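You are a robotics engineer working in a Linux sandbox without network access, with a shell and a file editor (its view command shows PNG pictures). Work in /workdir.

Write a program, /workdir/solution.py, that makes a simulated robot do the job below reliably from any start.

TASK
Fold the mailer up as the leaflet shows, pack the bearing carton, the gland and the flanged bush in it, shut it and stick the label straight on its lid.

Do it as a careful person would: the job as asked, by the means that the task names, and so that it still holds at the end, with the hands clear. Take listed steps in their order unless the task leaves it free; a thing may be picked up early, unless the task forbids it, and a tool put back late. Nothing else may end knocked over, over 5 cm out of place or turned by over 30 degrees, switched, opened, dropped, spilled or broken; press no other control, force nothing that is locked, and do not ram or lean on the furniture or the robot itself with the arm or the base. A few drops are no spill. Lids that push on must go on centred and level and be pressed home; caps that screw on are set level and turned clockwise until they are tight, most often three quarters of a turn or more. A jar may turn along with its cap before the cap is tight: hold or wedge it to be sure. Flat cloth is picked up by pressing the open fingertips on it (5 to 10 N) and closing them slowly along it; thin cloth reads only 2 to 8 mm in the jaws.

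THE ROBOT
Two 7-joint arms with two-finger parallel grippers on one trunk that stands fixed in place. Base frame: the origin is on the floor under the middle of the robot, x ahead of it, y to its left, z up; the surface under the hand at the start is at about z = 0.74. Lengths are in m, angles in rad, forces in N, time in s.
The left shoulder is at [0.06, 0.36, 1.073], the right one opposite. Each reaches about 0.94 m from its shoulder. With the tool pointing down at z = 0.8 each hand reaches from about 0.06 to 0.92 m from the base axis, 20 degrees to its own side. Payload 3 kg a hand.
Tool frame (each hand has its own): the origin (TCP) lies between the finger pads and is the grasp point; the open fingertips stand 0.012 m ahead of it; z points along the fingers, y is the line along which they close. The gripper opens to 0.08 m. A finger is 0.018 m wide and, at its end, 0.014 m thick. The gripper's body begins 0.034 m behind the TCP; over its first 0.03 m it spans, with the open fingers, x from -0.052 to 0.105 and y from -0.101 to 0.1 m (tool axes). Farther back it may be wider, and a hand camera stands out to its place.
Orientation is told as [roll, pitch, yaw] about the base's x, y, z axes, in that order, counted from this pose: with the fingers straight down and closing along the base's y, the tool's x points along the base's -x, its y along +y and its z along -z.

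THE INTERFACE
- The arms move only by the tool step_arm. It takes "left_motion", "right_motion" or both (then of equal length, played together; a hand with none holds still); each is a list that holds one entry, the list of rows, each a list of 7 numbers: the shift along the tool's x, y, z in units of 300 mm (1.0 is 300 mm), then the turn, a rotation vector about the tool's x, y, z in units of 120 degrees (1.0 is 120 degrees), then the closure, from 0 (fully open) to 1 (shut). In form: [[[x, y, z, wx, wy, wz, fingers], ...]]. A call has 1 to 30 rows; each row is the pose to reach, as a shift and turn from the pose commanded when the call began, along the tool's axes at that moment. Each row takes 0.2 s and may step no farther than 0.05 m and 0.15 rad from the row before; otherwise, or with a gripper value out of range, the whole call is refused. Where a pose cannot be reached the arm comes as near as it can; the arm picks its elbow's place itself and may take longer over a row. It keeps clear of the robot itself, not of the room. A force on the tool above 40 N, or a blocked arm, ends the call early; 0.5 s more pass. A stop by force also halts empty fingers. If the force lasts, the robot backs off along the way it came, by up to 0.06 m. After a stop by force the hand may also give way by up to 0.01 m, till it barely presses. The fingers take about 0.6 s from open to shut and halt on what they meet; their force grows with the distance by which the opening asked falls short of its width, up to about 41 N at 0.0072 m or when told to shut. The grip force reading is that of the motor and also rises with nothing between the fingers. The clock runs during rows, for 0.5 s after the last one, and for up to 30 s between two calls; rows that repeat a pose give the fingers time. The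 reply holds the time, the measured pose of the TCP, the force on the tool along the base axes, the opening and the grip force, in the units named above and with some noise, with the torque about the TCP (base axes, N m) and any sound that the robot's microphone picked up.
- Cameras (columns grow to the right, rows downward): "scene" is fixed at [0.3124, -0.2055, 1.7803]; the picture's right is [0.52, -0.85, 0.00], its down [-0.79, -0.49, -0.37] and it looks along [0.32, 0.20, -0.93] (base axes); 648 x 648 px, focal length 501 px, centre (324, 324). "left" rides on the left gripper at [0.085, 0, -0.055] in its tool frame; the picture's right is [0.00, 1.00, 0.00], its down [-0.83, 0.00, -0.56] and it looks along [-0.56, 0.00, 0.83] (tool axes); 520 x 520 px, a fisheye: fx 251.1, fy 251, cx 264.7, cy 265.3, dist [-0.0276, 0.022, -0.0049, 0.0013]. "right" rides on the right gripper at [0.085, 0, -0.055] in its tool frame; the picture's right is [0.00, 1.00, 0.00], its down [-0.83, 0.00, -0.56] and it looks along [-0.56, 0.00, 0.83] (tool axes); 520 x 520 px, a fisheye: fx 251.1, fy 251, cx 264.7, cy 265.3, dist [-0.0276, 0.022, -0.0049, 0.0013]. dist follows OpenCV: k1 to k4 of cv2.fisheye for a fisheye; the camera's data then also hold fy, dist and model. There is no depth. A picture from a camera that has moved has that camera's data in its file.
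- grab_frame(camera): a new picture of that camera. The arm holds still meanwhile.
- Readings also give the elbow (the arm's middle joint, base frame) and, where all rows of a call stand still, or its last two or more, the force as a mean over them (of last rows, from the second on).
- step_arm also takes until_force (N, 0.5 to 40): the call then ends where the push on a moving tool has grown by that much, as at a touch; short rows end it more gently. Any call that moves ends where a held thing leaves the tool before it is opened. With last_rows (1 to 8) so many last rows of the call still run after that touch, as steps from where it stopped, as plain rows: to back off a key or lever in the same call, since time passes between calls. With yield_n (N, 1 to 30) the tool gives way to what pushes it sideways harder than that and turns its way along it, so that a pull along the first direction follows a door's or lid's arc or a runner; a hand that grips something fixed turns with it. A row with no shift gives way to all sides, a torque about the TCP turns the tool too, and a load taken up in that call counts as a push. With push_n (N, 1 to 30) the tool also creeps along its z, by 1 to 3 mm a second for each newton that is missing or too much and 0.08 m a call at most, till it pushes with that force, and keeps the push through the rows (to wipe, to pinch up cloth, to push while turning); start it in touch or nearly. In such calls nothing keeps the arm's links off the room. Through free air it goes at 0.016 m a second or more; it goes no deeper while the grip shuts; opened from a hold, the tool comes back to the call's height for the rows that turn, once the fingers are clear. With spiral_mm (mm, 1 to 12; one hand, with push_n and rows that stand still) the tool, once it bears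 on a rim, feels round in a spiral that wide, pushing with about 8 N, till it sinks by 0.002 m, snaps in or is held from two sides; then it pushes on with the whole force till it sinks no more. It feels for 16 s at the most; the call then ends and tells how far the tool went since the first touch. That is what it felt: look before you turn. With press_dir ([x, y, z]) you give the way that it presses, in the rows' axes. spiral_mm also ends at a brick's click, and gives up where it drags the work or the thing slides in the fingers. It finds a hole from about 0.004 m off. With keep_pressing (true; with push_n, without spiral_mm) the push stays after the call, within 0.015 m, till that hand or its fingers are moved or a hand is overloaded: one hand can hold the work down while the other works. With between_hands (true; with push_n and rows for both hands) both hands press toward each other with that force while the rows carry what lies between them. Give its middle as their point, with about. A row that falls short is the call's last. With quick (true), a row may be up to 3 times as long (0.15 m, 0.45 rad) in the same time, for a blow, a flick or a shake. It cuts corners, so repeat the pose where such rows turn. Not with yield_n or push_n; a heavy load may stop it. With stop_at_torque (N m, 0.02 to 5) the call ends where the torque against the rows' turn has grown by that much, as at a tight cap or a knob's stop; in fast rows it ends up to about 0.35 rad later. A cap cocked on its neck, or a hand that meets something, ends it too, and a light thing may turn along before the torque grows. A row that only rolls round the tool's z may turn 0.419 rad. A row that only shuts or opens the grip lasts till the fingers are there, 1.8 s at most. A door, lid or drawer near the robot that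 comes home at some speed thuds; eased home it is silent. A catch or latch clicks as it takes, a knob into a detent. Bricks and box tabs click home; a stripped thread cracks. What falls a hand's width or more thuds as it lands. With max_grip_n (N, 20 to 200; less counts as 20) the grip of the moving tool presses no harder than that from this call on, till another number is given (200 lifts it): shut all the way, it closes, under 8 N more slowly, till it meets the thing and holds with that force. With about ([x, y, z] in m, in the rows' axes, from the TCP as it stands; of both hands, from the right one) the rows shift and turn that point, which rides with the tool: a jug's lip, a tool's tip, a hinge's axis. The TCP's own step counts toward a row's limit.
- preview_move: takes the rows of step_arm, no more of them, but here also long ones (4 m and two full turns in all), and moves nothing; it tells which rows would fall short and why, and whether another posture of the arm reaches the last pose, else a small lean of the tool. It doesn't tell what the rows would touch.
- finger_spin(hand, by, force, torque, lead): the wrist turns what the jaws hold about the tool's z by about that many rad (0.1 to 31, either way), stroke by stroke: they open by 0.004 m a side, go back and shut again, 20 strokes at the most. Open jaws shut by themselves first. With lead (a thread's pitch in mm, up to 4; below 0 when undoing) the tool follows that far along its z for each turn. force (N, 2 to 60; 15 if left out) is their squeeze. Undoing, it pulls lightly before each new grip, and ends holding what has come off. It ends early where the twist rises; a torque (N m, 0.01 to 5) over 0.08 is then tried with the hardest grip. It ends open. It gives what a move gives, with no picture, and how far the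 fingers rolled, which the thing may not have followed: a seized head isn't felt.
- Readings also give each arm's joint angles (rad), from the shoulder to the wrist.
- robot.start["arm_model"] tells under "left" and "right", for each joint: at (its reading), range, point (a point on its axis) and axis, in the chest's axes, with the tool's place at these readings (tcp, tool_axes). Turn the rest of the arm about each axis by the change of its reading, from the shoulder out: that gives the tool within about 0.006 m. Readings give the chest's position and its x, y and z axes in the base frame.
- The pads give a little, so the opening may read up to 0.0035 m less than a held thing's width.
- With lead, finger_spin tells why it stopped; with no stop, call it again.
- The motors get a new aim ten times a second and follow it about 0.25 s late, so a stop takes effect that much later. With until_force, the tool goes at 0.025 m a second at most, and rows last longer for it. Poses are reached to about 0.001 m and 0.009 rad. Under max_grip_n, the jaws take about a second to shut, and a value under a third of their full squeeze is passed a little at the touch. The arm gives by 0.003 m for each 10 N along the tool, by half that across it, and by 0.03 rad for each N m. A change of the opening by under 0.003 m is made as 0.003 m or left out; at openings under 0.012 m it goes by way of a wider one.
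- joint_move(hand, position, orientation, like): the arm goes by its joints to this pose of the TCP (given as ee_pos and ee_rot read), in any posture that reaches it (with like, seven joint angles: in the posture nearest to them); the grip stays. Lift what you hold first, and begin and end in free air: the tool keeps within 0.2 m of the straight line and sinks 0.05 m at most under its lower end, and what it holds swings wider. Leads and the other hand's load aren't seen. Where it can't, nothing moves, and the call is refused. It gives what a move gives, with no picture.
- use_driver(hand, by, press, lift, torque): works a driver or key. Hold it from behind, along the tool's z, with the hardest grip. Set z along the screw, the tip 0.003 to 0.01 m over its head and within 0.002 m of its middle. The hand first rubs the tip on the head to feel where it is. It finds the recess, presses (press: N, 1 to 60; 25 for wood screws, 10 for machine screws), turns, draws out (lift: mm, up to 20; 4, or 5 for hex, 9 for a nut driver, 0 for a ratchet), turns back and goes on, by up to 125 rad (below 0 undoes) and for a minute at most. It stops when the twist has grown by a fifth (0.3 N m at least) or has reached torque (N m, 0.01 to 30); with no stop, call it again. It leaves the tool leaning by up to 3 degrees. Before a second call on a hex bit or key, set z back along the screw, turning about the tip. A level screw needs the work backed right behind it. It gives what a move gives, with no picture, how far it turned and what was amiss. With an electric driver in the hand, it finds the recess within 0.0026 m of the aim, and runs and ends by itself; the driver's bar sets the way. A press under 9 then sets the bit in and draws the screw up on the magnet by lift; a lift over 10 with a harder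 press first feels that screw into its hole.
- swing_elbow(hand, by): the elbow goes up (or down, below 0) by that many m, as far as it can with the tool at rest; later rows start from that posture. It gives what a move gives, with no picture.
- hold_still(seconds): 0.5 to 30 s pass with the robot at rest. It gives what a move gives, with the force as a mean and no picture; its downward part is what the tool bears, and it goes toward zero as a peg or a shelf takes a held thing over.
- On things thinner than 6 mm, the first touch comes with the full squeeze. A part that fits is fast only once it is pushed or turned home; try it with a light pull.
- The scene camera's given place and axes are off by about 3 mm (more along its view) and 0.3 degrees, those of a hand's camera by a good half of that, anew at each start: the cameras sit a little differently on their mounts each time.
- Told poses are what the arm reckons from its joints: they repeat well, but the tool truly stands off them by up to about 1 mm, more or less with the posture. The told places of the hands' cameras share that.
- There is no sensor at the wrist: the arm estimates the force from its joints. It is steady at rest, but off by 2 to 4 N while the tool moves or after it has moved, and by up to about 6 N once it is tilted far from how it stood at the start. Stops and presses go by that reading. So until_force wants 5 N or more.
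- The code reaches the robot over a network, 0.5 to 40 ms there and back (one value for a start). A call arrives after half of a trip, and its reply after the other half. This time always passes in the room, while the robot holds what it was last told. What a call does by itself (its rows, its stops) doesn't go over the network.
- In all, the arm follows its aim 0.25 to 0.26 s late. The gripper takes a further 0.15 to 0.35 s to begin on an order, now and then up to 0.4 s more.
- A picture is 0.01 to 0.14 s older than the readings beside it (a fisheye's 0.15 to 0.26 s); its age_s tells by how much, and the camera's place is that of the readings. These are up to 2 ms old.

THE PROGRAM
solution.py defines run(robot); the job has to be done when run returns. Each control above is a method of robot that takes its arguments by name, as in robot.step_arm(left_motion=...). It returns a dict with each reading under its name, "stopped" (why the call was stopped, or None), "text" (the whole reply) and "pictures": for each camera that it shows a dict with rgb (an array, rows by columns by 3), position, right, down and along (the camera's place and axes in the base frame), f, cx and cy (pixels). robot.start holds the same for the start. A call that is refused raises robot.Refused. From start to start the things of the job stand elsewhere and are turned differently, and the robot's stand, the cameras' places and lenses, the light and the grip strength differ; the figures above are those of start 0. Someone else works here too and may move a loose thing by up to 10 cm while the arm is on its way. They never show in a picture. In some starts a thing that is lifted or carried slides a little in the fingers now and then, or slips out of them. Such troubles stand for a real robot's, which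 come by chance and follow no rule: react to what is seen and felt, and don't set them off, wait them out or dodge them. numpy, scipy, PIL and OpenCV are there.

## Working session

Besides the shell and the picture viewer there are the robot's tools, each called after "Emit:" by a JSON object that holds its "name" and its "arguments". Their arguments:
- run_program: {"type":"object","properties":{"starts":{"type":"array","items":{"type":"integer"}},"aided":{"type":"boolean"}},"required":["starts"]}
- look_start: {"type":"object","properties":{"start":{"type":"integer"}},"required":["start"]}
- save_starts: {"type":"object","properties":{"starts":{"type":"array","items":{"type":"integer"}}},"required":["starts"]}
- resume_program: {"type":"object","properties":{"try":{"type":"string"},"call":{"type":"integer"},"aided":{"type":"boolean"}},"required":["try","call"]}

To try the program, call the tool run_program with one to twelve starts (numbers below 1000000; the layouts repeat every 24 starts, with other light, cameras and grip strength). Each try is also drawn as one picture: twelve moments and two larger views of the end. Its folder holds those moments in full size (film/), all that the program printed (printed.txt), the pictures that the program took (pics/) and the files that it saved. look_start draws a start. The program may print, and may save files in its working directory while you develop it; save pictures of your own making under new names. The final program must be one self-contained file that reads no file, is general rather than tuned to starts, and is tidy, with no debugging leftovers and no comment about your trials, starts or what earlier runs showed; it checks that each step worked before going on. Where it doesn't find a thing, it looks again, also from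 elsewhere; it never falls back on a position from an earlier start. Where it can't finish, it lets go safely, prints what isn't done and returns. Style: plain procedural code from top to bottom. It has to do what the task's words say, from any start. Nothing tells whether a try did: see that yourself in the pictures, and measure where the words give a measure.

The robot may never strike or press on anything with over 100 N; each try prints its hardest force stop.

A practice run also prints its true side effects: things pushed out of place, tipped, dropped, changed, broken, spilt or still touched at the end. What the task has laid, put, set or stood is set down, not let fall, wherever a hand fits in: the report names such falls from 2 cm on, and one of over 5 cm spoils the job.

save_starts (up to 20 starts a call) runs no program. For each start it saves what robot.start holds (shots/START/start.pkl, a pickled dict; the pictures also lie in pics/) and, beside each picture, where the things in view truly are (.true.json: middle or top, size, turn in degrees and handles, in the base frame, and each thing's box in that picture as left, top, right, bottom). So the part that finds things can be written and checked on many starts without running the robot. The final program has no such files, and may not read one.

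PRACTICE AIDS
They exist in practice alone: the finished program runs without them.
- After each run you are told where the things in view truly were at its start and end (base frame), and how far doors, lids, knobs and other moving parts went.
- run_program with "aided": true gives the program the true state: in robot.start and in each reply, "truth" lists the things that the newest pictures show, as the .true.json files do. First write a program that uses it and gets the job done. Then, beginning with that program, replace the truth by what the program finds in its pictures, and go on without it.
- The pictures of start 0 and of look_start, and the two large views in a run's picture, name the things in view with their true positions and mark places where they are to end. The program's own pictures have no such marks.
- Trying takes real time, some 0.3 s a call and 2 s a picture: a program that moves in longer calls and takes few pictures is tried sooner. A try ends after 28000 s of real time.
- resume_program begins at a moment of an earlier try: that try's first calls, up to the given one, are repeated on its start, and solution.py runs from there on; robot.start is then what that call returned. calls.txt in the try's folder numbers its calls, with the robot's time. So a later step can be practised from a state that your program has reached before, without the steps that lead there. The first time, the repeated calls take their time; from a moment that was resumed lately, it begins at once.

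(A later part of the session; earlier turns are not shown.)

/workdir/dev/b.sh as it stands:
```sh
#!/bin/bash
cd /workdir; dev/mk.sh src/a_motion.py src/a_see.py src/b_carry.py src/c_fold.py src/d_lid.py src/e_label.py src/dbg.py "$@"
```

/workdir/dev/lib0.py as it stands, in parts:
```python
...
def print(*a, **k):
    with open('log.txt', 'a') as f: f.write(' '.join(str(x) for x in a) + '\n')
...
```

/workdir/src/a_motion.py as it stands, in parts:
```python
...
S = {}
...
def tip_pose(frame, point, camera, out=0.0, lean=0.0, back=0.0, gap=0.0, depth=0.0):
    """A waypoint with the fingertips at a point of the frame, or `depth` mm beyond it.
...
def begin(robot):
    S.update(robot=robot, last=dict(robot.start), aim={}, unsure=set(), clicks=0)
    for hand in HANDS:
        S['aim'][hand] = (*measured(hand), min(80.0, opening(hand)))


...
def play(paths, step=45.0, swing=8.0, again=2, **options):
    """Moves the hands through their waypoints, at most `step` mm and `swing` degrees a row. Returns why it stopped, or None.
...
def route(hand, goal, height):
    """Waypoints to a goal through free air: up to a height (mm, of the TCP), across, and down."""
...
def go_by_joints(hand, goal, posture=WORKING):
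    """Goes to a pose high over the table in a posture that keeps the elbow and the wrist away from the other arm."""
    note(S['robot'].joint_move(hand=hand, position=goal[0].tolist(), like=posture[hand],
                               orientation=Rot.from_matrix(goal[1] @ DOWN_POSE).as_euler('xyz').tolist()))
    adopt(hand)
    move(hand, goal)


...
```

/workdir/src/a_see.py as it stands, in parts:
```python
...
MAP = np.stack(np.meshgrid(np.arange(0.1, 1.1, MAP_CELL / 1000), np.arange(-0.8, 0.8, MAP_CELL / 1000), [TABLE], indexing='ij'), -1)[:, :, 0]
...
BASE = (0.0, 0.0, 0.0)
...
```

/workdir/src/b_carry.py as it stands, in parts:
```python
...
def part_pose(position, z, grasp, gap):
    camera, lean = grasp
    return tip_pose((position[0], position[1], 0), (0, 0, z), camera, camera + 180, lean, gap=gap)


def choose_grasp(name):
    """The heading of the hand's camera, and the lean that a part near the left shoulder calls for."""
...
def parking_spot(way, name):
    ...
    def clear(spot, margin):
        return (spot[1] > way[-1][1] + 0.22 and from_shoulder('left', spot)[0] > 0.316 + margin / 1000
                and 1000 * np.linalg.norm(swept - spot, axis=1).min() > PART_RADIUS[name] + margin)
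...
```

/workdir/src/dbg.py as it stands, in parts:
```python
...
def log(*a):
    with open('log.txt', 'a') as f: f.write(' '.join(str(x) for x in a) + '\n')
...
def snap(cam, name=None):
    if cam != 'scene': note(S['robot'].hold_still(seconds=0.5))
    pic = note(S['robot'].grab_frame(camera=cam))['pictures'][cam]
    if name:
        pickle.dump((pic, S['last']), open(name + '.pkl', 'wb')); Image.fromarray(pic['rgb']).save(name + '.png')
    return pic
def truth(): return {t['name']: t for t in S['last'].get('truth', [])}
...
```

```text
truly, at the start (base frame, m): mailer middle [0.562, 0.043, 0.741], turned 65.0 degrees; bearing carton middle [0.637, 0.348, 0.748], turned -13.0 degrees; mailer inside top [0.558, 0.045, 0.743], turned 65.0 degrees; gland middle [0.537, 0.324, 0.748], turned 132.0 degrees; flanged bush middle [0.425, 0.409, 0.749], turned -149.0 degrees; label middle [0.55, -0.332, 0.815], turned -100.0 degrees; mailer left outer wall middle [0.506, -0.075, 0.741], turned to -0.0 degrees (shut 90.0, open 0.0); mailer left wall top middle [0.49, -0.108, 0.741], turned to 0.0 degrees (shut 90.0, open 0.0); mailer left inner wall middle [0.475, -0.139, 0.741], turned to 0.0 degrees (shut 90.0, open 0.0); mailer left back ear middle [0.428, -0.028, 0.741], turned to 0.0 degrees (shut 90.0, open 0.0); mailer left front ear middle [0.591, -0.105, 0.741], turned to -0.0 degrees (shut 90.0, open 0.0); mailer back wall middle [0.479, 0.083, 0.741], turned to -0.0 degrees (shut 90.0, open 0.0); mailer left lid wing middle [0.35, 0.021, 0.741], turned to 0.0 degrees (shut 90.0, open 0.0); mailer front wall middle [0.644, 0.004, 0.741], turned to 0.0 degrees (shut 90.0, open 0.0); mailer lid middle [0.398, 0.121, 0.741], turned to -0.0 degrees (shut 90.0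, open 0.0); mailer right inner wall middle [0.648, 0.226, 0.741], turned to 0.0 degrees (shut 90.0, open 0.0)
truly, at the end (base frame, m): label middle [0.488, 0.11, 0.806], turned -91.0 degrees; label feeder middle [0.592, -0.339, 0.777], turned -100.0 degrees; mailer left wall top middle [0.49, 0.207, 0.807], turned to 89.3 degrees (shut 90.0, open 0.0); mailer left outer wall middle [0.49, 0.21, 0.774], turned to 89.6 degrees (shut 90.0, open 0.0); mailer left lid wing middle [0.491, 0.199, 0.78], turned to 89.2 degrees (shut 90.0, open 0.0); mailer left inner wall middle [0.49, 0.203, 0.775], turned to 90.1 degrees (shut 90.0, open 0.0); mailer lid middle [0.489, 0.111, 0.804], turned to 91.5 degrees (shut 90.0, open 0.0); mailer front wall middle [0.429, 0.112, 0.774], turned to 89.4 degrees (shut 90.0, open 0.0); mailer tuck flap middle [0.432, 0.112, 0.773], turned to 88.1 degrees (shut 90.0, open 0.0); mailer back wall middle [0.547, 0.111, 0.774], turned to 90.8 degrees (shut 90.0, open 0.0)
truly, parts that move: mailer left outer wall turns from 90 (shut) to 0 (open) degrees: -0 at the start, -0 to 90.4 on the way, 89.6 at the end; mailer left wall top turns from 90 (shut) to 0 (open) degrees: 0 at the start, 0 to 98.2 on the way, 89.3 at the end; mailer left inner wall turns from 90 (shut) to 0 (open) degrees: 0 at the start, 0 to 109.4 on the way, 90.1 at the end; mailer left back ear turns from 90 (shut) to 0 (open) degrees: 0 at the start, 0 to 172 on the way, 89.5 at the end; mailer left front ear turns from 90 (shut) to 0 (open) degrees: -0 at the start, -3.3 to 170 on the way, 89.5 at the end; mailer back wall turns from 90 (shut) to 0 (open) degrees: -0 at the start, -0 to 91.2 on the way, 90.8 at the end; mailer left lid wing turns from 90 (shut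) to 0 (open) degrees: 0 at the start, 0 to 172 on the way, 89.2 at the end; mailer front wall turns from 90 (shut) to 0 (open) degrees: 0 at the start, 0 to 142.7 on the way, 89.4 at the end
The mailer is folded, packed, shut and labelled.

start 210: the program ran to its end; ended at 482 s after 261 calls; force stops 0; side effects: none; picture: runs/155_start210/film.png
truly, at the start (base frame, m): mailer middle [0.572, -0.097, 0.742], turned -120.0 degrees; bearing carton middle [0.484, 0.208, 0.748], turned -147.0 degrees; mailer inside top [0.576, -0.099, 0.743], turned -120.0 degrees; gland middle [0.696, 0.124, 0.748], turned -111.0 degrees; flanged bush middle [0.722, 0.314, 0.749], turned -63.0 degrees; label middle [0.652, -0.385, 0.815], turned -114.0 degrees; mailer right wall top middle [0.489, -0.241, 0.742], turned to 0.0 degrees (shut 90.0, open 0.0); mailer right back ear middle [0.59, -0.247, 0.742], turned to 0.0 degrees (shut 90.0, open 0.0); mailer right outer wall middle [0.507, -0.21, 0.742], turned to 0.0 degrees (shut 90.0, open 0.0); mailer right inner wall middle [0.472, -0.272, 0.742], turned to 0.0 degrees (shut 90.0, open 0.0); mailer left front ear middle [0.555, 0.053, 0.741], turned to -0.0 degrees (shut 90.0, open 0.0); mailer left inner wall middle [0.673, 0.079, 0.742], turned to 0.0 degrees (shut 90.0, open 0.0); mailer left wall top middle [0.656, 0.048, 0.742], turned to 0.0 degrees (shut 90.0, open 0.0); mailer right lid wing middle [0.675, -0.284, 0.741], turned to 0.0 degrees (shut 90.0, open 0.0); mailer right front ear middle [0.434, -0.157, 0.741], turned to 0.0 degrees (shut 90.0, open 0.0); label feeder middle [0.691, -0.403, 0.777], turned -114.0 degrees
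truly, at the end (base frame, m): mailer middle [0.527, 0.085, 0.741], turned -90.0 degrees; bearing carton middle [0.621, 0.42, 0.748], turned -84.0 degrees; mailer inside top [0.531, 0.085, 0.743], turned -90.0 degrees; gland middle [0.504, 0.134, 0.751], turned -89.0 degrees; flanged bush middle [0.72, 0.218, 0.749], turned -67.0 degrees; label middle [0.652, -0.385, 0.815], turned -114.0 degrees; mailer left lid wing middle [0.586, 0.197, 0.865], turned to 1.3 degrees (shut 90.0, open 0.0); label feeder middle [0.691, -0.403, 0.777], turned -114.0 degrees; mailer left wall top middle [0.527, 0.18, 0.807], turned to 89.3 degrees (shut 90.0, open 0.0); mailer left outer wall middle [0.527, 0.184, 0.774], turned to 89.6 degrees (shut 90.0, open 0.0); mailer left inner wall middle [0.527, 0.176, 0.775], turned to 90.0 degrees (shut 90.0, open 0.0); mailer left back ear middle [0.56, 0.18, 0.773], turned to 89.5 degrees (shut 90.0, open 0.0); mailer tuck flap middle [0.588, 0.085, 0.95], turned to -1.1 degrees (shut 90.0, open 0.0); mailer lid middle [0.587, 0.085, 0.864], turned to 0.3 degrees (shut 90.0, open 0.0); mailer front wall middle [0.468, 0.085, 0.774], turned to 89.1 degrees (shut 90.0, open 0.0); mailer back wall middle [0.586, 0.085, 0.774], turned to 89.4 degrees (shut 90.0, open 0.0)
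truly, parts that move: mailer right wall top turns from 90 (shut) to 0 (open) degrees: 0 at the start, 0 to 98.3 on the way, 89.3 at the end; mailer right back ear turns from 90 (shut) to 0 (open) degrees: 0 at the start, 0 to 172 on the way, 89.5 at the end; mailer right outer wall turns from 90 (shut) to 0 (open) degrees: 0 at the start, 0 to 90.4 on the way, 89.6 at the end; mailer right inner wall turns from 90 (shut) to 0 (open) degrees: 0 at the start, 0 to 99.6 on the way, 90.1 at the end; mailer left front ear turns from 90 (shut) to 0 (open) degrees: -0 at the start, -3.5 to 168.9 on the way, 89.5 at the end; mailer left inner wall turns from 90 (shut) to 0 (open) degrees: 0 at the start, 0 to 108.7 on the way, 90 at the end; mailer left wall top turns from 90 (shut) to 0 (open) degrees: 0 at the start, 0 to 99.2 on the way, 89.3 at the end; mailer right lid wing turns from 90 (shut) to 0 (open) degrees: 0 at the start, 0 to 1.4 on the way, 1.3 at the end
Stopped, as a move was stopped: stopped in row 5 (left hand): the arm was blocked (forearm on something outside); the commanded pose is now the measured one. Not done: packing the parts, shutting the lid, sticking the label on.

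start 211: the program ran to its end; ended at 715 s after 413 calls; force stops 0; side effects: none; picture: runs/155_start211/film.png
truly, at the start (base frame, m): mailer middle [0.47, -0.128, 0.741], turned -120.0 degrees; bearing carton middle [0.584, 0.121, 0.748], turned -116.0 degrees; mailer inside top [0.474, -0.13, 0.743], turned -120.0 degrees; gland middle [0.633, 0.205, 0.748], turned -59.0 degrees; flanged bush middle [0.646, 0.306, 0.749], turned -64.0 degrees; label middle [0.406, -0.497, 0.815], turned -77.0 degrees; mailer right back ear middle [0.489, -0.278, 0.741], turned to 0.0 degrees (shut 90.0, open 0.0); mailer back wall middle [0.55, -0.173, 0.741], turned to -0.0 degrees (shut 90.0, open 0.0); mailer left inner wall middle [0.57, 0.048, 0.741], turned to 0.0 degrees (shut 90.0, open 0.0); mailer right lid wing middle [0.574, -0.314, 0.741], turned to 0.0 degrees (shut 90.0, open 0.0); mailer right outer wall middle [0.406, -0.242, 0.741], turned to -0.0 degrees (shut 90.0, open 0.0); mailer lid middle [0.628, -0.217, 0.741], turned to -0.0 degrees (shut 90.0, open 0.0); mailer right wall top middle [0.388, -0.273, 0.741], turned to 0.0 degrees (shut 90.0, open 0.0); mailer left wall top middle [0.552, 0.017, 0.741], turned to 0.0 degrees (shut 90.0, open 0.0); mailer right inner wall middle [0.371, -0.304, 0.741], turned to 0.0 degrees (shut 90.0, open 0.0); mailer left back ear middle [0.608, -0.067, 0.741], turned to 0.0 degrees (shut 90.0, open 0.0)
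truly, at the end (base frame, m): mailer middle [0.486, 0.092, 0.741], turned -91.0 degrees; label middle [0.486, 0.09, 0.806], turned -90.0 degrees; label feeder middle [0.448, -0.488, 0.777], turned -77.0 degrees; mailer left wall top middle [0.487, 0.187, 0.807], turned to 89.0 degrees (shut 90.0, open 0.0); mailer left outer wall middle [0.487, 0.19, 0.774], turned to 89.6 degrees (shut 90.0, open 0.0); mailer left lid wing middle [0.488, 0.179, 0.78], turned to 89.9 degrees (shut 90.0, open 0.0); mailer left inner wall middle [0.487, 0.183, 0.775], turned to 90.3 degrees (shut 90.0, open 0.0); mailer lid middle [0.487, 0.092, 0.804], turned to 91.5 degrees (shut 90.0, open 0.0); mailer front wall middle [0.427, 0.092, 0.774], turned to 89.3 degrees (shut 90.0, open 0.0); mailer tuck flap middle [0.43, 0.092, 0.773], turned to 88.1 degrees (shut 90.0, open 0.0); mailer back wall middle [0.545, 0.091, 0.774], turned to 90.8 degrees (shut 90.0, open 0.0)
truly, parts that move: mailer right back ear turns from 90 (shut) to 0 (open) degrees: 0 at the start, 0 to 172 on the way, 89.5 at the end; mailer back wall turns from 90 (shut) to 0 (open) degrees: -0 at the start, -0 to 91.2 on the way, 90.8 at the end; mailer left inner wall turns from 90 (shut) to 0 (open) degrees: 0 at the start, 0 to 110.1 on the way, 90.3 at the end; mailer right lid wing turns from 90 (shut) to 0 (open) degrees: 0 at the start, 0 to 172 on the way, 103.2 at the end; mailer right outer wall turns from 90 (shut) to 0 (open) degrees: -0 at the start, -0 to 90.4 on the way, 89.6 at the end; mailer lid turns from 90 (shut) to 0 (open) degrees: -0 at the start, -2.3 to 91.5 on the way, 91.5 at the end; mailer right wall top turns from 90 (shut) to 0 (open) degrees: 0 at the start, 0 to 99.3 on the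 way, 89.2 at the end; mailer left wall top turns from 90 (shut) to 0 (open) degrees: 0 at the start, 0 to 98.8 on the way, 89 at the end
The mailer is folded, packed, shut and labelled.

start 212: the program ran to its end; ended at 695 s after 397 calls; force stops 0; side effects: none; picture: runs/155_start212/film.png
truly, at the start (base frame, m): mailer middle [0.426, 0.038, 0.741], turned -83.0 degrees; bearing carton middle [0.613, 0.299, 0.748], turned -71.0 degrees; mailer inside top [0.43, 0.038, 0.743], turned -83.0 degrees; gland middle [0.432, 0.329, 0.748], turned 111.0 degrees; flanged bush middle [0.533, 0.237, 0.749], turned 59.0 degrees; label middle [0.569, -0.331, 0.815], turned -104.0 degrees; label feeder middle [0.611, -0.342, 0.777], turned -104.0 degrees; mailer right lid wing middle [0.62, -0.05, 0.741], turned to 0.0 degrees (shut 90.0, open 0.0); mailer right back ear middle [0.531, -0.071, 0.741], turned to 0.0 degrees (shut 90.0, open 0.0); mailer left inner wall middle [0.402, 0.238, 0.741], turned to 0.0 degrees (shut 90.0, open 0.0); mailer left wall top middle [0.406, 0.203, 0.741], turned to 0.0 degrees (shut 90.0, open 0.0); mailer right inner wall middle [0.451, -0.163, 0.741], turned to 0.0 degrees (shut 90.0, open 0.0); mailer right wall top middle [0.447, -0.128, 0.741], turned to 0.0 degrees (shut 90.0, open 0.0); mailer left outer wall middle [0.41, 0.168, 0.741], turned to -0.0 degrees (shut 90.0, open 0.0); mailer left back ear middle [0.501, 0.169, 0.741], turned to 0.0 degrees (shut 90.0, open 0.0); mailer right outer wall middle [0.442, -0.092, 0.741], turned to -0.0 degrees (shut 90.0, open 0.0)
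truly, at the end (base frame, m): mailer middle [0.485, 0.12, 0.741], turned -88.0 degrees; label middle [0.485, 0.119, 0.806], turned -89.0 degrees; label feeder middle [0.611, -0.342, 0.777], turned -104.0 degrees; mailer left wall top middle [0.483, 0.215, 0.807], turned to 89.2 degrees (shut 90.0, open 0.0); mailer left outer wall middle [0.483, 0.218, 0.774], turned to 89.6 degrees (shut 90.0, open 0.0); mailer left lid wing middle [0.484, 0.207, 0.78], turned to 90.8 degrees (shut 90.0, open 0.0); mailer left inner wall middle [0.483, 0.211, 0.775], turned to 90.2 degrees (shut 90.0, open 0.0); mailer lid middle [0.486, 0.12, 0.804], turned to 91.5 degrees (shut 90.0, open 0.0); mailer back wall middle [0.544, 0.121, 0.774], turned to 90.8 degrees (shut 90.0, open 0.0); mailer front wall middle [0.426, 0.118, 0.774], turned to 89.3 degrees (shut 90.0, open 0.0); mailer tuck flap middle [0.429, 0.118, 0.773], turned to 88.1 degrees (shut 90.0, open 0.0); mailer right lid wing middle [0.489, 0.038, 0.781], turned to 103.2 degrees (shut 90.0, open 0.0); mailer right wall top middle [0.488, 0.025, 0.807], turned to 89.0 degrees (shut 90.0, open 0.0)
truly, parts that move: mailer right lid wing turns from 90 (shut) to 0 (open) degrees: 0 at the start, 0 to 172 on the way, 103.2 at the end; mailer right back ear turns from 90 (shut) to 0 (open) degrees: 0 at the start, 0 to 172 on the way, 89.5 at the end; mailer left inner wall turns from 90 (shut) to 0 (open) degrees: 0 at the start, 0 to 110.4 on the way, 90.2 at the end; mailer left wall top turns from 90 (shut) to 0 (open) degrees: 0 at the start, 0 to 98.8 on the way, 89.2 at the end; mailer right inner wall turns from 90 (shut) to 0 (open) degrees: 0 at the start, 0 to 110 on the way, 90.4 at the end; mailer right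 wall top turns from 90 (shut) to 0 (open) degrees: 0 at the start, 0 to 99 on the way, 89 at the end; mailer left outer wall turns from 90 (shut) to 0 (open) degrees: -0 at the start, -0 to 90.4 on the way, 89.6 at the end; mailer left back ear turns from 90 (shut) to 0 (open) degrees: 0 at the start, 0 to 172 on the way, 89.5 at the end
The mailer is folded, packed, shut and labelled.

start 213: the program ran to its end; ended at 736 s after 414 calls; force stops 0; side effects: none; picture: runs/155_start213/film.png
truly, at the start (base frame, m): mailer middle [0.511, -0.079, 0.741], turned 135.0 degrees; bearing carton middle [0.694, 0.255, 0.748], turned 66.0 degrees; mailer inside top [0.509, -0.082, 0.743], turned 135.0 degrees; gland middle [0.548, 0.243, 0.748], turned 74.0 degrees; flanged bush middle [0.426, 0.223, 0.749], turned 25.0 degrees; label middle [0.586, -0.44, 0.815], turned -93.0 degrees; label feeder middle [0.629, -0.442, 0.777], turned -93.0 degrees; mailer left back ear middle [0.534, -0.229, 0.741], turned to 0.0 degrees (shut 90.0, open 0.0); mailer left inner wall middle [0.655, -0.222, 0.741], turned to 0.0 degrees (shut 90.0, open 0.0); mailer left wall top middle [0.63, -0.197, 0.741], turned to 0.0 degrees (shut 90.0, open 0.0); mailer left outer wall middle [0.604, -0.172, 0.741], turned to -0.0 degrees (shut 90.0, open 0.0); mailer left lid wing middle [0.462, -0.287, 0.741], turned to 0.0 degrees (shut 90.0, open 0.0); mailer left front ear middle [0.661, -0.101, 0.741], turned to -0.0 degrees (shut 90.0, open 0.0); mailer back wall middle [0.447, -0.144, 0.741], turned to -0.0 degrees (shut 90.0, open 0.0); mailer lid middle [0.383, -0.208, 0.741], turned to -0.0 degrees (shut 90.0, open 0.0); mailer right front ear middle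 [0.489, 0.07, 0.741], turned to -0.0 degrees (shut 90.0, open 0.0)
truly, at the end (base frame, m): mailer middle [0.494, 0.09, 0.741], turned -90.0 degrees; label middle [0.493, 0.087, 0.806], turned -90.0 degrees; label feeder middle [0.629, -0.442, 0.777], turned -93.0 degrees; mailer left wall top middle [0.494, 0.185, 0.807], turned to 89.3 degrees (shut 90.0, open 0.0); mailer left outer wall middle [0.494, 0.189, 0.774], turned to 89.6 degrees (shut 90.0, open 0.0); mailer left inner wall middle [0.494, 0.182, 0.775], turned to 90.1 degrees (shut 90.0, open 0.0); mailer left lid wing middle [0.495, 0.177, 0.78], turned to 90.1 degrees (shut 90.0, open 0.0); mailer lid middle [0.495, 0.09, 0.804], turned to 91.5 degrees (shut 90.0, open 0.0); mailer front wall middle [0.435, 0.09, 0.774], turned to 89.4 degrees (shut 90.0, open 0.0); mailer tuck flap middle [0.438, 0.09, 0.773], turned to 88.1 degrees (shut 90.0, open 0.0); mailer back wall middle [0.553, 0.09, 0.774], turned to 90.8 degrees (shut 90.0, open 0.0)
truly, parts that move: mailer left back ear turns from 90 (shut) to 0 (open) degrees: 0 at the start, 0 to 172 on the way, 89.5 at the end; mailer left inner wall turns from 90 (shut) to 0 (open) degrees: 0 at the start, 0 to 106.9 on the way, 90.1 at the end; mailer left wall top turns from 90 (shut) to 0 (open) degrees: 0 at the start, 0 to 99 on the way, 89.3 at the end; mailer left outer wall turns from 90 (shut) to 0 (open) degrees: -0 at the start, -0 to 90.4 on the way, 89.6 at the end; mailer left lid wing turns from 90 (shut) to 0 (open) degrees: 0 at the start, 0 to 172 on the way, 90.1 at the end; mailer left front ear turns from 90 (shut) to 0 (open) degrees: -0 at the start, -1.8 to 167.3 on the way, 89.5 at the end; mailer back wall turns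 from 90 (shut) to 0 (open) degrees: -0 at the start, -0 to 91.2 on the way, 90.8 at the end; mailer lid turns from 90 (shut) to 0 (open) degrees: -0 at the start, -2.4 to 91.5 on the way, 91.5 at the end
The mailer is folded, packed, shut and labelled.

start 214: the program ran to its end; ended at 262 s after 154 calls; force stops 0; side effects: none; picture: runs/155_start214/film.png
truly, at the start (base frame, m): mailer middle [0.638, 0.017, 0.741], turned 151.0 degrees; bearing carton middle [0.753, 0.386, 0.748], turned -136.0 degrees; mailer inside top [0.636, 0.013, 0.743], turned 151.0 degrees; gland middle [0.579, 0.36, 0.748], turned -62.0 degrees; flanged bush middle [0.793, 0.295, 0.749], turned 170.0 degrees; label middle [0.728, -0.355, 0.815], turned -82.0 degrees; mailer lid middle [0.551, -0.143, 0.741], turned to -0.0 degrees (shut 90.0, open 0.0); mailer tuck flap middle [0.509, -0.218, 0.741], turned to -0.0 degrees (shut 90.0, open 0.0); mailer left lid wing middle [0.648, -0.196, 0.741], turned to 0.0 degrees (shut 90.0, open 0.0); mailer back wall middle [0.594, -0.064, 0.741], turned to -0.0 degrees (shut 90.0, open 0.0); mailer right front ear middle [0.575, 0.154, 0.741], turned to -0.0 degrees (shut 90.0, open 0.0); mailer right lid wing middle [0.453, -0.09, 0.741], turned to 0.0 degrees (shut 90.0, open 0.0); mailer left back ear middle [0.701, -0.121, 0.741], turned to 0.0 degrees (shut 90.0, open 0.0); mailer right inner wall middle [0.461, 0.114, 0.741], turned to -0.0 degrees (shut 90.0, open 0.0); mailer right wall top middle [0.491, 0.097, 0.741], turned to -0.0 degrees (shut 90.0, open 0.0); mailer right back ear middle [0.488, -0.004, 0.741], turned to 0.0 degrees (shut 90.0, open 0.0)
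truly, at the end (base frame, m): mailer middle [0.577, 0.081, 0.742], turned -87.0 degrees; bearing carton middle [0.753, 0.386, 0.748], turned -136.0 degrees; mailer inside top [0.581, 0.081, 0.743], turned -87.0 degrees; gland middle [0.651, 0.42, 0.748], turned -84.0 degrees; flanged bush middle [0.814, 0.321, 0.749], turned 165.0 degrees; label middle [0.728, -0.355, 0.815], turned -82.0 degrees; mailer left inner wall middle [0.567, 0.282, 0.744], turned to 1.3 degrees (shut 90.0, open 0.0); mailer left front ear middle [0.502, 0.198, 0.771], turned to -1.2 degrees (shut 90.0, open 0.0); mailer left wall top middle [0.568, 0.247, 0.742], turned to 1.2 degrees (shut 90.0, open 0.0); mailer left outer wall middle [0.57, 0.211, 0.742], turned to 0.4 degrees (shut 90.0, open 0.0); label feeder middle [0.77, -0.349, 0.777], turned -82.0 degrees; mailer left back ear middle [0.661, 0.206, 0.742], turned to 1.2 degrees (shut 90.0, open 0.0); mailer right inner wall middle [0.587, -0.121, 0.742], turned to -0.0 degrees (shut 90.0, open 0.0); mailer front wall middle [0.509, 0.077, 0.772], turned to 72.9 degrees (shut 90.0, open 0.0); mailer left lid wing middle [0.753, 0.201, 0.742], turned to 1.4 degrees (shut 90.0, open 0.0); mailer right wall top middle [0.586, -0.086, 0.742], turned to -0.0 degrees (shut 90.0, open 0.0)
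truly, parts that move: mailer lid turns from 90 (shut) to 0 (open) degrees: -0 at the start, -0 to 0.3 on the way, 0.3 at the end; mailer tuck flap turns from 90 (shut) to 0 (open) degrees: -0 at the start, -0 to -0 on the way, 0 at the end; mailer left lid wing turns from 90 (shut) to 0 (open) degrees: 0 at the start, 0 to 1.4 on the way, 1.4 at the end; mailer back wall turns from 90 (shut) to 0 (open) degrees: -0 at the start, -0 to 1.8 on the way, -0 at the end; mailer right front ear turns from 90 (shut) to 0 (open) degrees: -0 at the start, -14.2 to 171.1 on the way, 87.3 at the end; mailer right lid wing turns from 90 (shut) to 0 (open) degrees: 0 at the start, 0 to 1 on the way, 1 at the end; mailer left back ear turns from 90 (shut) to 0 (open) degrees: 0 at the start, 0 to 1.2 on the way, 1.2 at the end; mailer right inner wall turns from 90 (shut) to 0 (open) degrees: -0 at the start, -0 to -0 on the way, -0 at the end
Stopped, as it found no way there; nothing moved. Not done: folding the mailer up, packing the parts, shutting the lid, sticking the label on.

start 193: the program ran to its end; ended at 768 s after 422 calls; force stops 1, the hardest at 40 N; side effects: none; picture: runs/155_start193/film.png
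truly, at the start (base frame, m): mailer middle [0.579, -0.236, 0.741], turned -8.0 degrees; bearing carton middle [0.45, 0.166, 0.748], turned -34.0 degrees; mailer inside top [0.58, -0.232, 0.743], turned -8.0 degrees; gland middle [0.652, 0.284, 0.748], turned 131.0 degrees; flanged bush middle [0.396, 0.071, 0.749], turned 149.0 degrees; label middle [0.435, -0.415, 0.815], turned -119.0 degrees; mailer left front ear middle [0.447, -0.308, 0.741], turned to -0.0 degrees (shut 90.0, open 0.0); label feeder middle [0.473, -0.436, 0.777], turned -119.0 degrees; mailer front wall middle [0.567, -0.326, 0.741], turned to 0.0 degrees (shut 90.0, open 0.0); mailer left outer wall middle [0.45, -0.218, 0.741], turned to -0.0 degrees (shut 90.0, open 0.0); mailer left wall top middle [0.414, -0.213, 0.741], turned to 0.0 degrees (shut 90.0, open 0.0); mailer left inner wall middle [0.379, -0.208, 0.741], turned to 0.0 degrees (shut 90.0, open 0.0); mailer left back ear middle [0.472, -0.13, 0.741], turned to 0.0 degrees (shut 90.0, open 0.0); mailer back wall middle [0.592, -0.145, 0.741], turned to -0.0 degrees (shut 90.0, open 0.0); mailer right front ear middle [0.687, -0.342, 0.741], turned to -0.0 degrees (shut 90.0, open 0.0); mailer tuck flap middle [0.617, 0.029, 0.741], turned to -0.0 degrees (shut 90.0, open 0.0)
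truly, at the end (base frame, m): mailer middle [0.486, 0.089, 0.741], turned -90.0 degrees; label middle [0.486, 0.088, 0.806], turned -89.0 degrees; label feeder middle [0.473, -0.436, 0.777], turned -119.0 degrees; mailer left wall top middle [0.486, 0.184, 0.807], turned to 89.5 degrees (shut 90.0, open 0.0); mailer left outer wall middle [0.486, 0.188, 0.774], turned to 89.6 degrees (shut 90.0, open 0.0); mailer left inner wall middle [0.486, 0.181, 0.775], turned to 89.8 degrees (shut 90.0, open 0.0); mailer left lid wing middle [0.487, 0.176, 0.78], turned to 90.8 degrees (shut 90.0, open 0.0); mailer lid middle [0.487, 0.089, 0.804], turned to 91.5 degrees (shut 90.0, open 0.0); mailer front wall middle [0.427, 0.089, 0.774], turned to 89.4 degrees (shut 90.0, open 0.0); mailer tuck flap middle [0.43, 0.089, 0.773], turned to 88.1 degrees (shut 90.0, open 0.0); mailer back wall middle [0.545, 0.089, 0.774], turned to 90.8 degrees (shut 90.0, open 0.0)
truly, parts that move: mailer left front ear turns from 90 (shut) to 0 (open) degrees: -0 at the start, -2.4 to 169 on the way, 89.5 at the end; mailer front wall turns from 90 (shut) to 0 (open) degrees: 0 at the start, 0 to 142.5 on the way, 89.4 at the end; mailer left outer wall turns from 90 (shut) to 0 (open) degrees: -0 at the start, -0 to 90.4 on the way, 89.6 at the end; mailer left wall top turns from 90 (shut) to 0 (open) degrees: 0 at the start, 0 to 99.1 on the way, 89.5 at the end; mailer left inner wall turns from 90 (shut) to 0 (open) degrees: 0 at the start, 0 to 109.5 on the way, 89.8 at the end; mailer left back ear turns from 90 (shut) to 0 (open) degrees: 0 at the start, 0 to 172 on the way, 89.5 at the end; mailer back wall turns from 90 (shut) to 0 (open) degrees: -0 at the start, -0.1 to 91.2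 on the way, 90.8 at the end; mailer right front ear turns from 90 (shut) to 0 (open) degrees: -0 at the start, -15.8 to 172 on the way, 89.5 at the end
The mailer is folded, packed, shut and labelled.

start 201: the program ran to its end; ended at 191 s after 132 calls; force stops 0; side effects: none; picture: runs/155_start201/film.png
truly, at the start (base frame, m): mailer middle [0.34, -0.046, 0.741], turned -76.0 degrees; bearing carton middle [0.287, 0.299, 0.748], turned -15.0 degrees; mailer inside top [0.344, -0.045, 0.743], turned -76.0 degrees; gland middle [0.597, 0.372, 0.748], turned -167.0 degrees; flanged bush middle [0.483, 0.295, 0.749], turned 106.0 degrees; label middle [0.374, -0.368, 0.815], turned -79.0 degrees; mailer right lid wing middle [0.544, -0.109, 0.741], turned to 0.0 degrees (shut 90.0, open 0.0); leaflet middle [0.807, -0.084, 0.873], turned -85.0 degrees; mailer tuck flap middle [0.6, 0.02, 0.741], turned to -0.0 degrees (shut 90.0, open 0.0); mailer lid middle [0.516, -0.001, 0.741], turned to -0.0 degrees (shut 90.0, open 0.0); mailer right back ear middle [0.457, -0.141, 0.741], turned to 0.0 degrees (shut 90.0, open 0.0); mailer left lid wing middle [0.489, 0.106, 0.741], turned to 0.0 degrees (shut 90.0, open 0.0); mailer left back ear middle [0.398, 0.094, 0.741], turned to 0.0 degrees (shut 90.0, open 0.0); mailer back wall middle [0.429, -0.023, 0.741], turned to -0.0 degrees (shut 90.0, open 0.0); mailer left inner wall middle [0.291, 0.15, 0.741], turned to 0.0 degrees (shut 90.0, open 0.0); mailer left wall top middle [0.299, 0.116, 0.741], turned to 0.0 degrees (shut 90.0, open 0.0)
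truly, at the end (base frame, m): mailer middle [0.34, -0.046, 0.741], turned -76.0 degrees; bearing carton middle [0.362, 0.54, 0.748], turned 30.0 degrees; mailer inside top [0.344, -0.045, 0.743], turned -76.0 degrees; gland middle [0.642, 0.44, 0.748], turned -142.0 degrees; flanged bush middle [0.483, 0.295, 0.749], turned 106.0 degrees; label middle [0.374, -0.368, 0.815], turned -79.0 degrees; label feeder middle [0.417, -0.36, 0.777], turned -79.0 degrees; mailer right inner wall middle [0.39, -0.242, 0.741], turned to 0.0 degrees (shut 90.0, open 0.0); mailer right wall top middle [0.381, -0.208, 0.741], turned to 0.0 degrees (shut 90.0, open 0.0); mailer right outer wall middle [0.372, -0.173, 0.741], turned to -0.0 degrees (shut 90.0, open 0.0); mailer right back ear middle [0.457, -0.141, 0.741], turned to 0.0 degrees (shut 90.0, open 0.0); mailer right front ear middle [0.282, -0.185, 0.741], turned to -0.0 degrees (shut 90.0, open 0.0); mailer left lid wing middle [0.489, 0.106, 0.741], turned to 0.0 degrees (shut 90.0, open 0.0); mailer right lid wing middle [0.544, -0.109, 0.741], turned to 0.0 degrees (shut 90.0, open 0.0); mailer left inner wall middle [0.291, 0.15, 0.741], turned to 0.0 degrees (shut 90.0, open 0.0); mailer left back ear middle [0.398, 0.094, 0.741], turned to 0.0 degrees (shut 90.0, open 0.0)
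truly, parts that move: mailer right lid wing turns from 90 (shut) to 0 (open) degrees: 0 at the start, 0 to 0 on the way, 0 at the end; mailer tuck flap turns from 90 (shut) to 0 (open) degrees: -0 at the start, -0 to -0 on the way, -0 at the end; mailer lid turns from 90 (shut) to 0 (open) degrees: -0 at the start, -0 to -0 on the way, -0 at the end; mailer right back ear turns from 90 (shut) to 0 (open) degrees: 0 at the start, 0 to 0 on the way, 0 at the end; mailer left lid wing turns from 90 (shut) to 0 (open) degrees: 0 at the start, 0 to 0 on the way, 0 at the end; mailer left back ear turns from 90 (shut) to 0 (open) degrees: 0 at the start, 0 to 0 on the way, 0 at the end; mailer back wall turns from 90 (shut) to 0 (open) degrees: -0 at the start, -0 to -0 on the way, -0 at the end; mailer left inner wall turns from 90 (shut) to 0 (open) degrees: 0 at the start, 0 to 0 on the way, 0 at the end
Stopped, as the parts could not be put aside. Not done: raising the front wall, folding the mailer up, packing the parts, shutting the lid, sticking the label on.

start 204: the program ran to its end; ended at 791 s after 460 calls; force stops 0; side effects: none; picture: runs/155_start204/film.png
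truly, at the start (base frame, m): mailer middle [0.598, -0.088, 0.741], turned 118.0 degrees; bearing carton middle [0.499, 0.232, 0.748], turned -119.0 degrees; mailer inside top [0.595, -0.09, 0.743], turned 118.0 degrees; gland middle [0.769, 0.194, 0.748], turned 0.0 degrees; flanged bush middle [0.595, 0.238, 0.749], turned 178.0 degrees; label middle [0.578, -0.388, 0.815], turned -89.0 degrees; mailer left back ear middle [0.576, -0.238, 0.741], turned to 0.0 degrees (shut 90.0, open 0.0); label feeder middle [0.621, -0.387, 0.777], turned -89.0 degrees; mailer left lid wing middle [0.491, -0.272, 0.741], turned to 0.0 degrees (shut 90.0, open 0.0); mailer left outer wall middle [0.66, -0.204, 0.741], turned to -0.0 degrees (shut 90.0, open 0.0); mailer left wall top middle [0.677, -0.235, 0.741], turned to 0.0 degrees (shut 90.0, open 0.0); mailer back wall middle [0.518, -0.132, 0.741], turned to -0.0 degrees (shut 90.0, open 0.0); mailer left inner wall middle [0.694, -0.266, 0.741], turned to 0.0 degrees (shut 90.0, open 0.0); mailer lid middle [0.439, -0.174, 0.741], turned to -0.0 degrees (shut 90.0, open 0.0); mailer right inner wall middle [0.502, 0.09, 0.741], turned to 0.0 degrees (shut 90.0, open 0.0); mailer left front ear middle [0.735, -0.152, 0.741], turned to -0.0 degrees (shut 90.0, open 0.0)
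truly, at the end (base frame, m): label middle [0.521, 0.091, 0.806], turned -90.0 degrees; label feeder middle [0.621, -0.387, 0.777], turned -89.0 degrees; mailer left wall top middle [0.521, 0.189, 0.807], turned to 89.6 degrees (shut 90.0, open 0.0); mailer left outer wall middle [0.521, 0.192, 0.774], turned to 89.6 degrees (shut 90.0, open 0.0); mailer left inner wall middle [0.521, 0.185, 0.775], turned to 89.7 degrees (shut 90.0, open 0.0); mailer left lid wing middle [0.522, 0.181, 0.78], turned to 90.4 degrees (shut 90.0, open 0.0); mailer lid middle [0.523, 0.094, 0.804], turned to 91.5 degrees (shut 90.0, open 0.0); mailer front wall middle [0.463, 0.093, 0.774], turned to 89.4 degrees (shut 90.0, open 0.0); mailer tuck flap middle [0.466, 0.093, 0.773], turned to 88.1 degrees (shut 90.0, open 0.0); mailer back wall middle [0.58, 0.094, 0.774], turned to 90.8 degrees (shut 90.0, open 0.0)
truly, parts that move: mailer left back ear turns from 90 (shut) to 0 (open) degrees: 0 at the start, 0 to 172 on the way, 89.5 at the end; mailer left lid wing turns from 90 (shut) to 0 (open) degrees: 0 at the start, 0 to 172 on the way, 90.4 at the end; mailer left outer wall turns from 90 (shut) to 0 (open) degrees: -0 at the start, -0 to 90.4 on the way, 89.6 at the end; mailer left wall top turns from 90 (shut) to 0 (open) degrees: 0 at the start, 0 to 98 on the way, 89.6 at the end; mailer back wall turns from 90 (shut) to 0 (open) degrees: -0 at the start, -0.1 to 91.2 on the way, 90.8 at the end; mailer left inner wall turns from 90 (shut) to 0 (open) degrees: 0 at the start, 0 to 110.6 on the way, 89.7 at the end; mailer lid turns from 90 (shut) to 0 (open) degrees: -0 at the start, -2.2 to 91.5 on the way, 91.5 at the end; mailer right inner wall turns from 90 (shut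) to 0 (open) degrees: 0 at the start, 0 to 110.3 on the way, 90.2 at the end
The mailer is folded, packed, shut and labelled.
```

```bash
cd /workdir; ls runs/155_start201/pics/*left.png | wc -l; cat dev/mon.py; cat dev/vl.py | head -40; python3 dev/mon.py 'runs/155_start201/pics/*left.png' 0,0,520,520 6
```

```text
22
W=1400
import sys,glob
from PIL import Image,ImageDraw
fs=sorted(glob.glob(sys.argv[1])); box=tuple(map(int,sys.argv[2].split(','))) if len(sys.argv)>2 else (0,0,520,520); n=int(sys.argv[3]) if len(sys.argv)>3 else 4
w=W//n; h=w*(box[3]-box[1])//(box[2]-box[0])
W=Image.new('RGB',(w*n,h*((len(fs)+n-1)//n)))
for i,f in enumerate(fs):
    im=Image.open(f).crop(box).resize((w,h),Image.LANCZOS); ImageDraw.Draw(im).text((4,4),f.split('/')[-1],fill=(255,0,0)); W.paste(im,((i%n)*w,(i//n)*h))
W.save('/tmp/a.png')
import sys,pickle,glob,json,time,numpy as np,cv2
from PIL import Image
def load(*files):
    g={}; exec(''.join(open('/workdir/src/%s.py'%f).read() for f in files),g); return g
G=load('a_motion','a_see','b_carry','c_fold','d_lid','e_label','dbg'); globals().update({k:v for k,v in G.items() if k[0]!='_' and k not in('run',)})
def reset(): S['mount']={h:np.zeros(6) for h in HANDS}
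def getpic(path,hand=None):
    pic,last=pickle.load(open(path,'rb')); S['last']=last
    return sorted_picture(hand or ('left' if 'left' in path else 'right'),pic)
def overlay(p,faces=(),classes=False,k=1):
    im=p['rgb'].copy()
    if classes:
        for n,c in (('blue',(0,0,255)),('wood',(0,160,0)),('white',(255,0,255)),('dark',(255,255,0))): im[p[n]]=(im[p[n]]*.5+np.array(c)*.5)
    im=cv2.resize(im,None,fx=k,fy=k,interpolation=cv2.INTER_CUBIC)
    for f in faces: cv2.polylines(im,[np.round(((f+.5)*k-.5)*8).astype(np.int32)],True,(255,0,0),1,cv2.LINE_AA,3)
    return im
def sheet(ims,cols,out='/workdir/dev/m.png'):
    ims=list(ims)+[np.zeros_like(ims[0])]*(-len(ims)%cols)
    Image.fromarray(np.vstack([np.hstack(ims[i:i+cols]) for i in range(0,len(ims),cols)])).save(out)
def err(F,T): return np.round([*local(T,[*F[:2],0])[:2],wrap(F[2]-T[2])],2)
def shot(s,c):
    st_=pickle.load(open('/workdir/shots/%d/start.pkl'%s,'rb')); T={}
    for k in ('scene','left','right'):
        for t in json.load(open('/workdir/shots/%d/pics/000_%s.true.json'%(s,k)))['things']: T[t['name']]=t
    S['last']={'truth':list(T.values())}
    return sorted_picture(c,st_['pictures'][c]),T
def crop(p,c,half,res,img=None):
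    g=np.arange(-half,half,res)/1000; X,Y=np.meshgrid(g,-g); P=np.stack([X+c[0],Y+c[1],0*X+c[2]],-1)
    return sample(p['rgb'] if img is None else img,project(p,P))
def getv(path):
    raw,last,keep,extra=pickle.load(open(glob.glob('/workdir/runs/'+path+'*.pkl')[0],'rb')); S.update(keep); S['last']=last
    return [sorted_picture(p['hand'],p) for p in raw],extra
```

View /tmp/a.png

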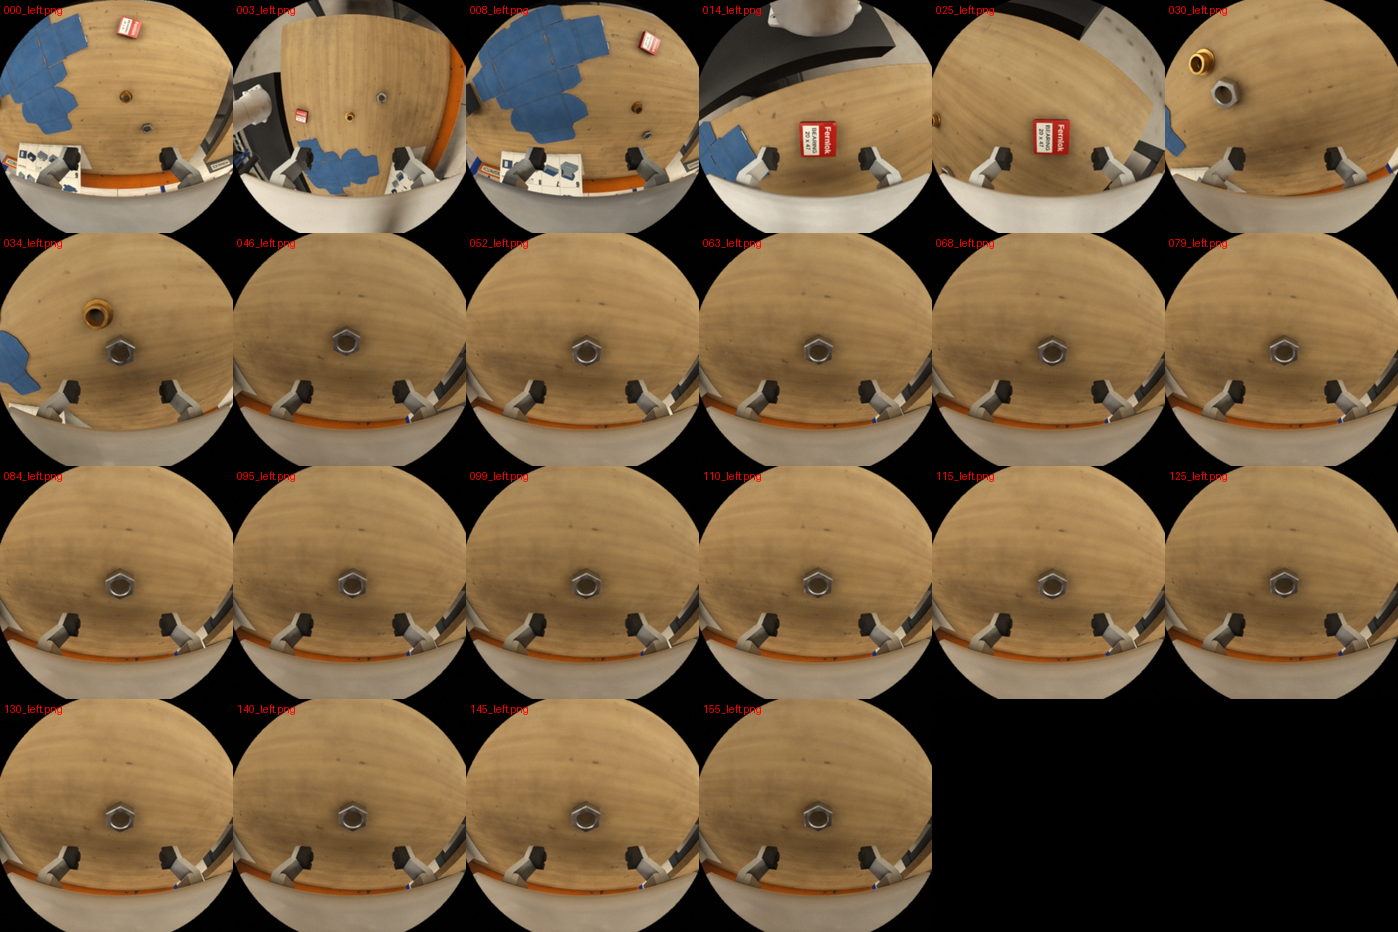

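```bash
cd /workdir && tail -14 runs/155_start214/calls.txt | tr '\n' ';'; echo; grep joint runs/155_start214/calls.txt | tr '\n' ';'; echo; tail -22 runs/155_start210/calls.txt | tr '\n' ';'; ls runs/155_start210/pics | grep png | tail -6 | tr '\n' ' '; python3 - <<'EOF'
from PIL import Image
import glob
fs=sorted(glob.glob('/workdir/runs/155_start210/pics/*.png'))[-4:]+sorted(glob.glob('/workdir/runs/155_start210/film/*.png'))[-2:]+sorted(glob.glob('/workdir/runs/155_start214/film/*.png'))[-2:]
W=Image.new('RGB',(1400,700))
for i,f in enumerate(fs): W.paste(Image.open(f).resize((350,350)),((i%4)*350,(i//4)*350))
W.save('/tmp/a.png'); print([f[-18:] for f in fs])
EOF
```

```text
140 237.6 s step_arm;141 239.1 s step_arm;142 239.9 s step_arm;143 243.2 s step_arm;144 244.7 s step_arm;145 245.8 s step_arm;146 247.3 s step_arm;147 248.3 s step_arm;148 250.0 s step_arm;149 251.1 s step_arm;150 255.2 s step_arm;151 258.1 s step_arm;152 260.9 s step_arm;153 262.4 s step_arm;
104 174.9 s joint_move;117 195.8 s joint_move;138 234.6 s joint_move;
240 451.1 s step_arm;241 452.6 s step_arm;242 453.7 s hold_still;243 453.7 s grab_frame;244 456.6 s step_arm;245 458.3 s step_arm;246 459.3 s hold_still;247 459.4 s grab_frame;248 460.9 s step_arm;249 462.2 s step_arm;250 463.7 s step_arm;251 465.9 s step_arm;252 468.6 s step_arm;253 470.1 s step_arm;254 471.2 s hold_still;255 471.2 s grab_frame;256 473.5 s step_arm;257 474.6 s hold_still;258 474.6 s grab_frame;259 476.6 s step_arm;260 479.4 s step_arm;261 482.5 s step_arm;274_right.png 277_left.png 283_right.png 287_right.png 296_right.png 299_left.png ['pics/283_right.png', 'pics/287_right.png', 'pics/296_right.png', '/pics/299_left.png', '0/film/10_396s.png', '0/film/11_482s.png', '4/film/10_229s.png', '4/film/11_262s.png']
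```

View /tmp/a.png

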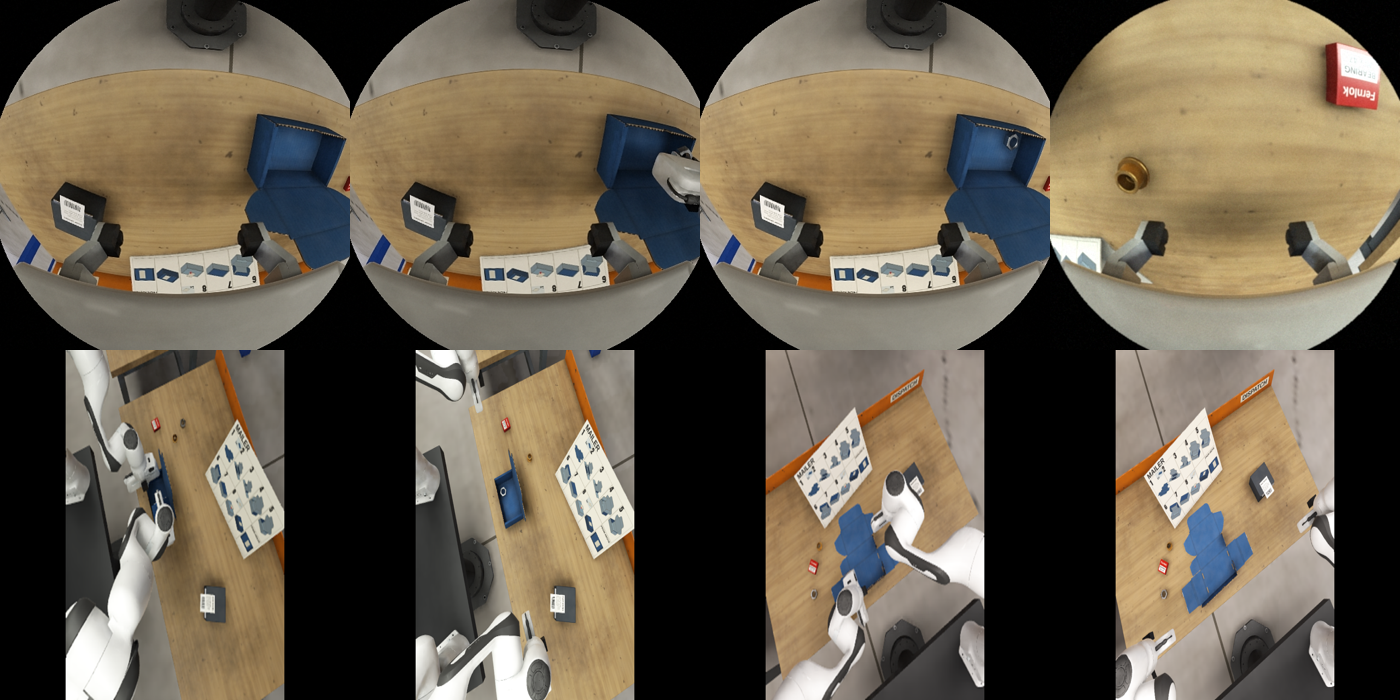

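```bash
cd /workdir && python3 - <<'EOF'
import sys; sys.path.insert(0,'dev'); from ed import *
sub('b_carry','spot[1] > way[-1][1] + 0.22 and','spot[1] > way[-1][1] + 0.2 + margin / 1000 and')
EOF
cat > src/t3.py <<'EOF'
def run(robot):
    begin(robot)
    log(S['last']['left_joint angles'], S['last']['left_ee_pos'], S['last']['left_ee_rot'], S['last']['left_elbow'], S['last']['right_joint angles'], S['last']['right_ee_pos'])
    if S['last']['time'] > 400:
        S['room']=np.full(MAP.shape[:2],100.); S['parts']={'flanged bush':(0.72,0.218,0),'bearing carton':(0.621,0.42,0)}
        g=choose_grasp('flanged bush'); log(g)
        stop=play({'left':route('left',part_pose((0.72,0.218),65,g,80),100)}); log(stop,S['last']['text'])
        snap('scene','blocked'); log([(t['name'],t['centre'],t.get('size')) for t in truth().values() if 'mailer' not in t['name']])
        return
    for spot in ((630,500,280),(560,500,330),(630,400,330),(500,450,280),(680,500,200)):
        try:
            go_by_joints('left',tip_pose(BASE,spot,180,gap=80)); log(spot,'ok',S['last']['left_joint angles'],S['last']['time']); break
        except robot.Refused as e: log(spot,e)
EOF
dev/b.sh src/t3.py
```

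```text
(no output)
```

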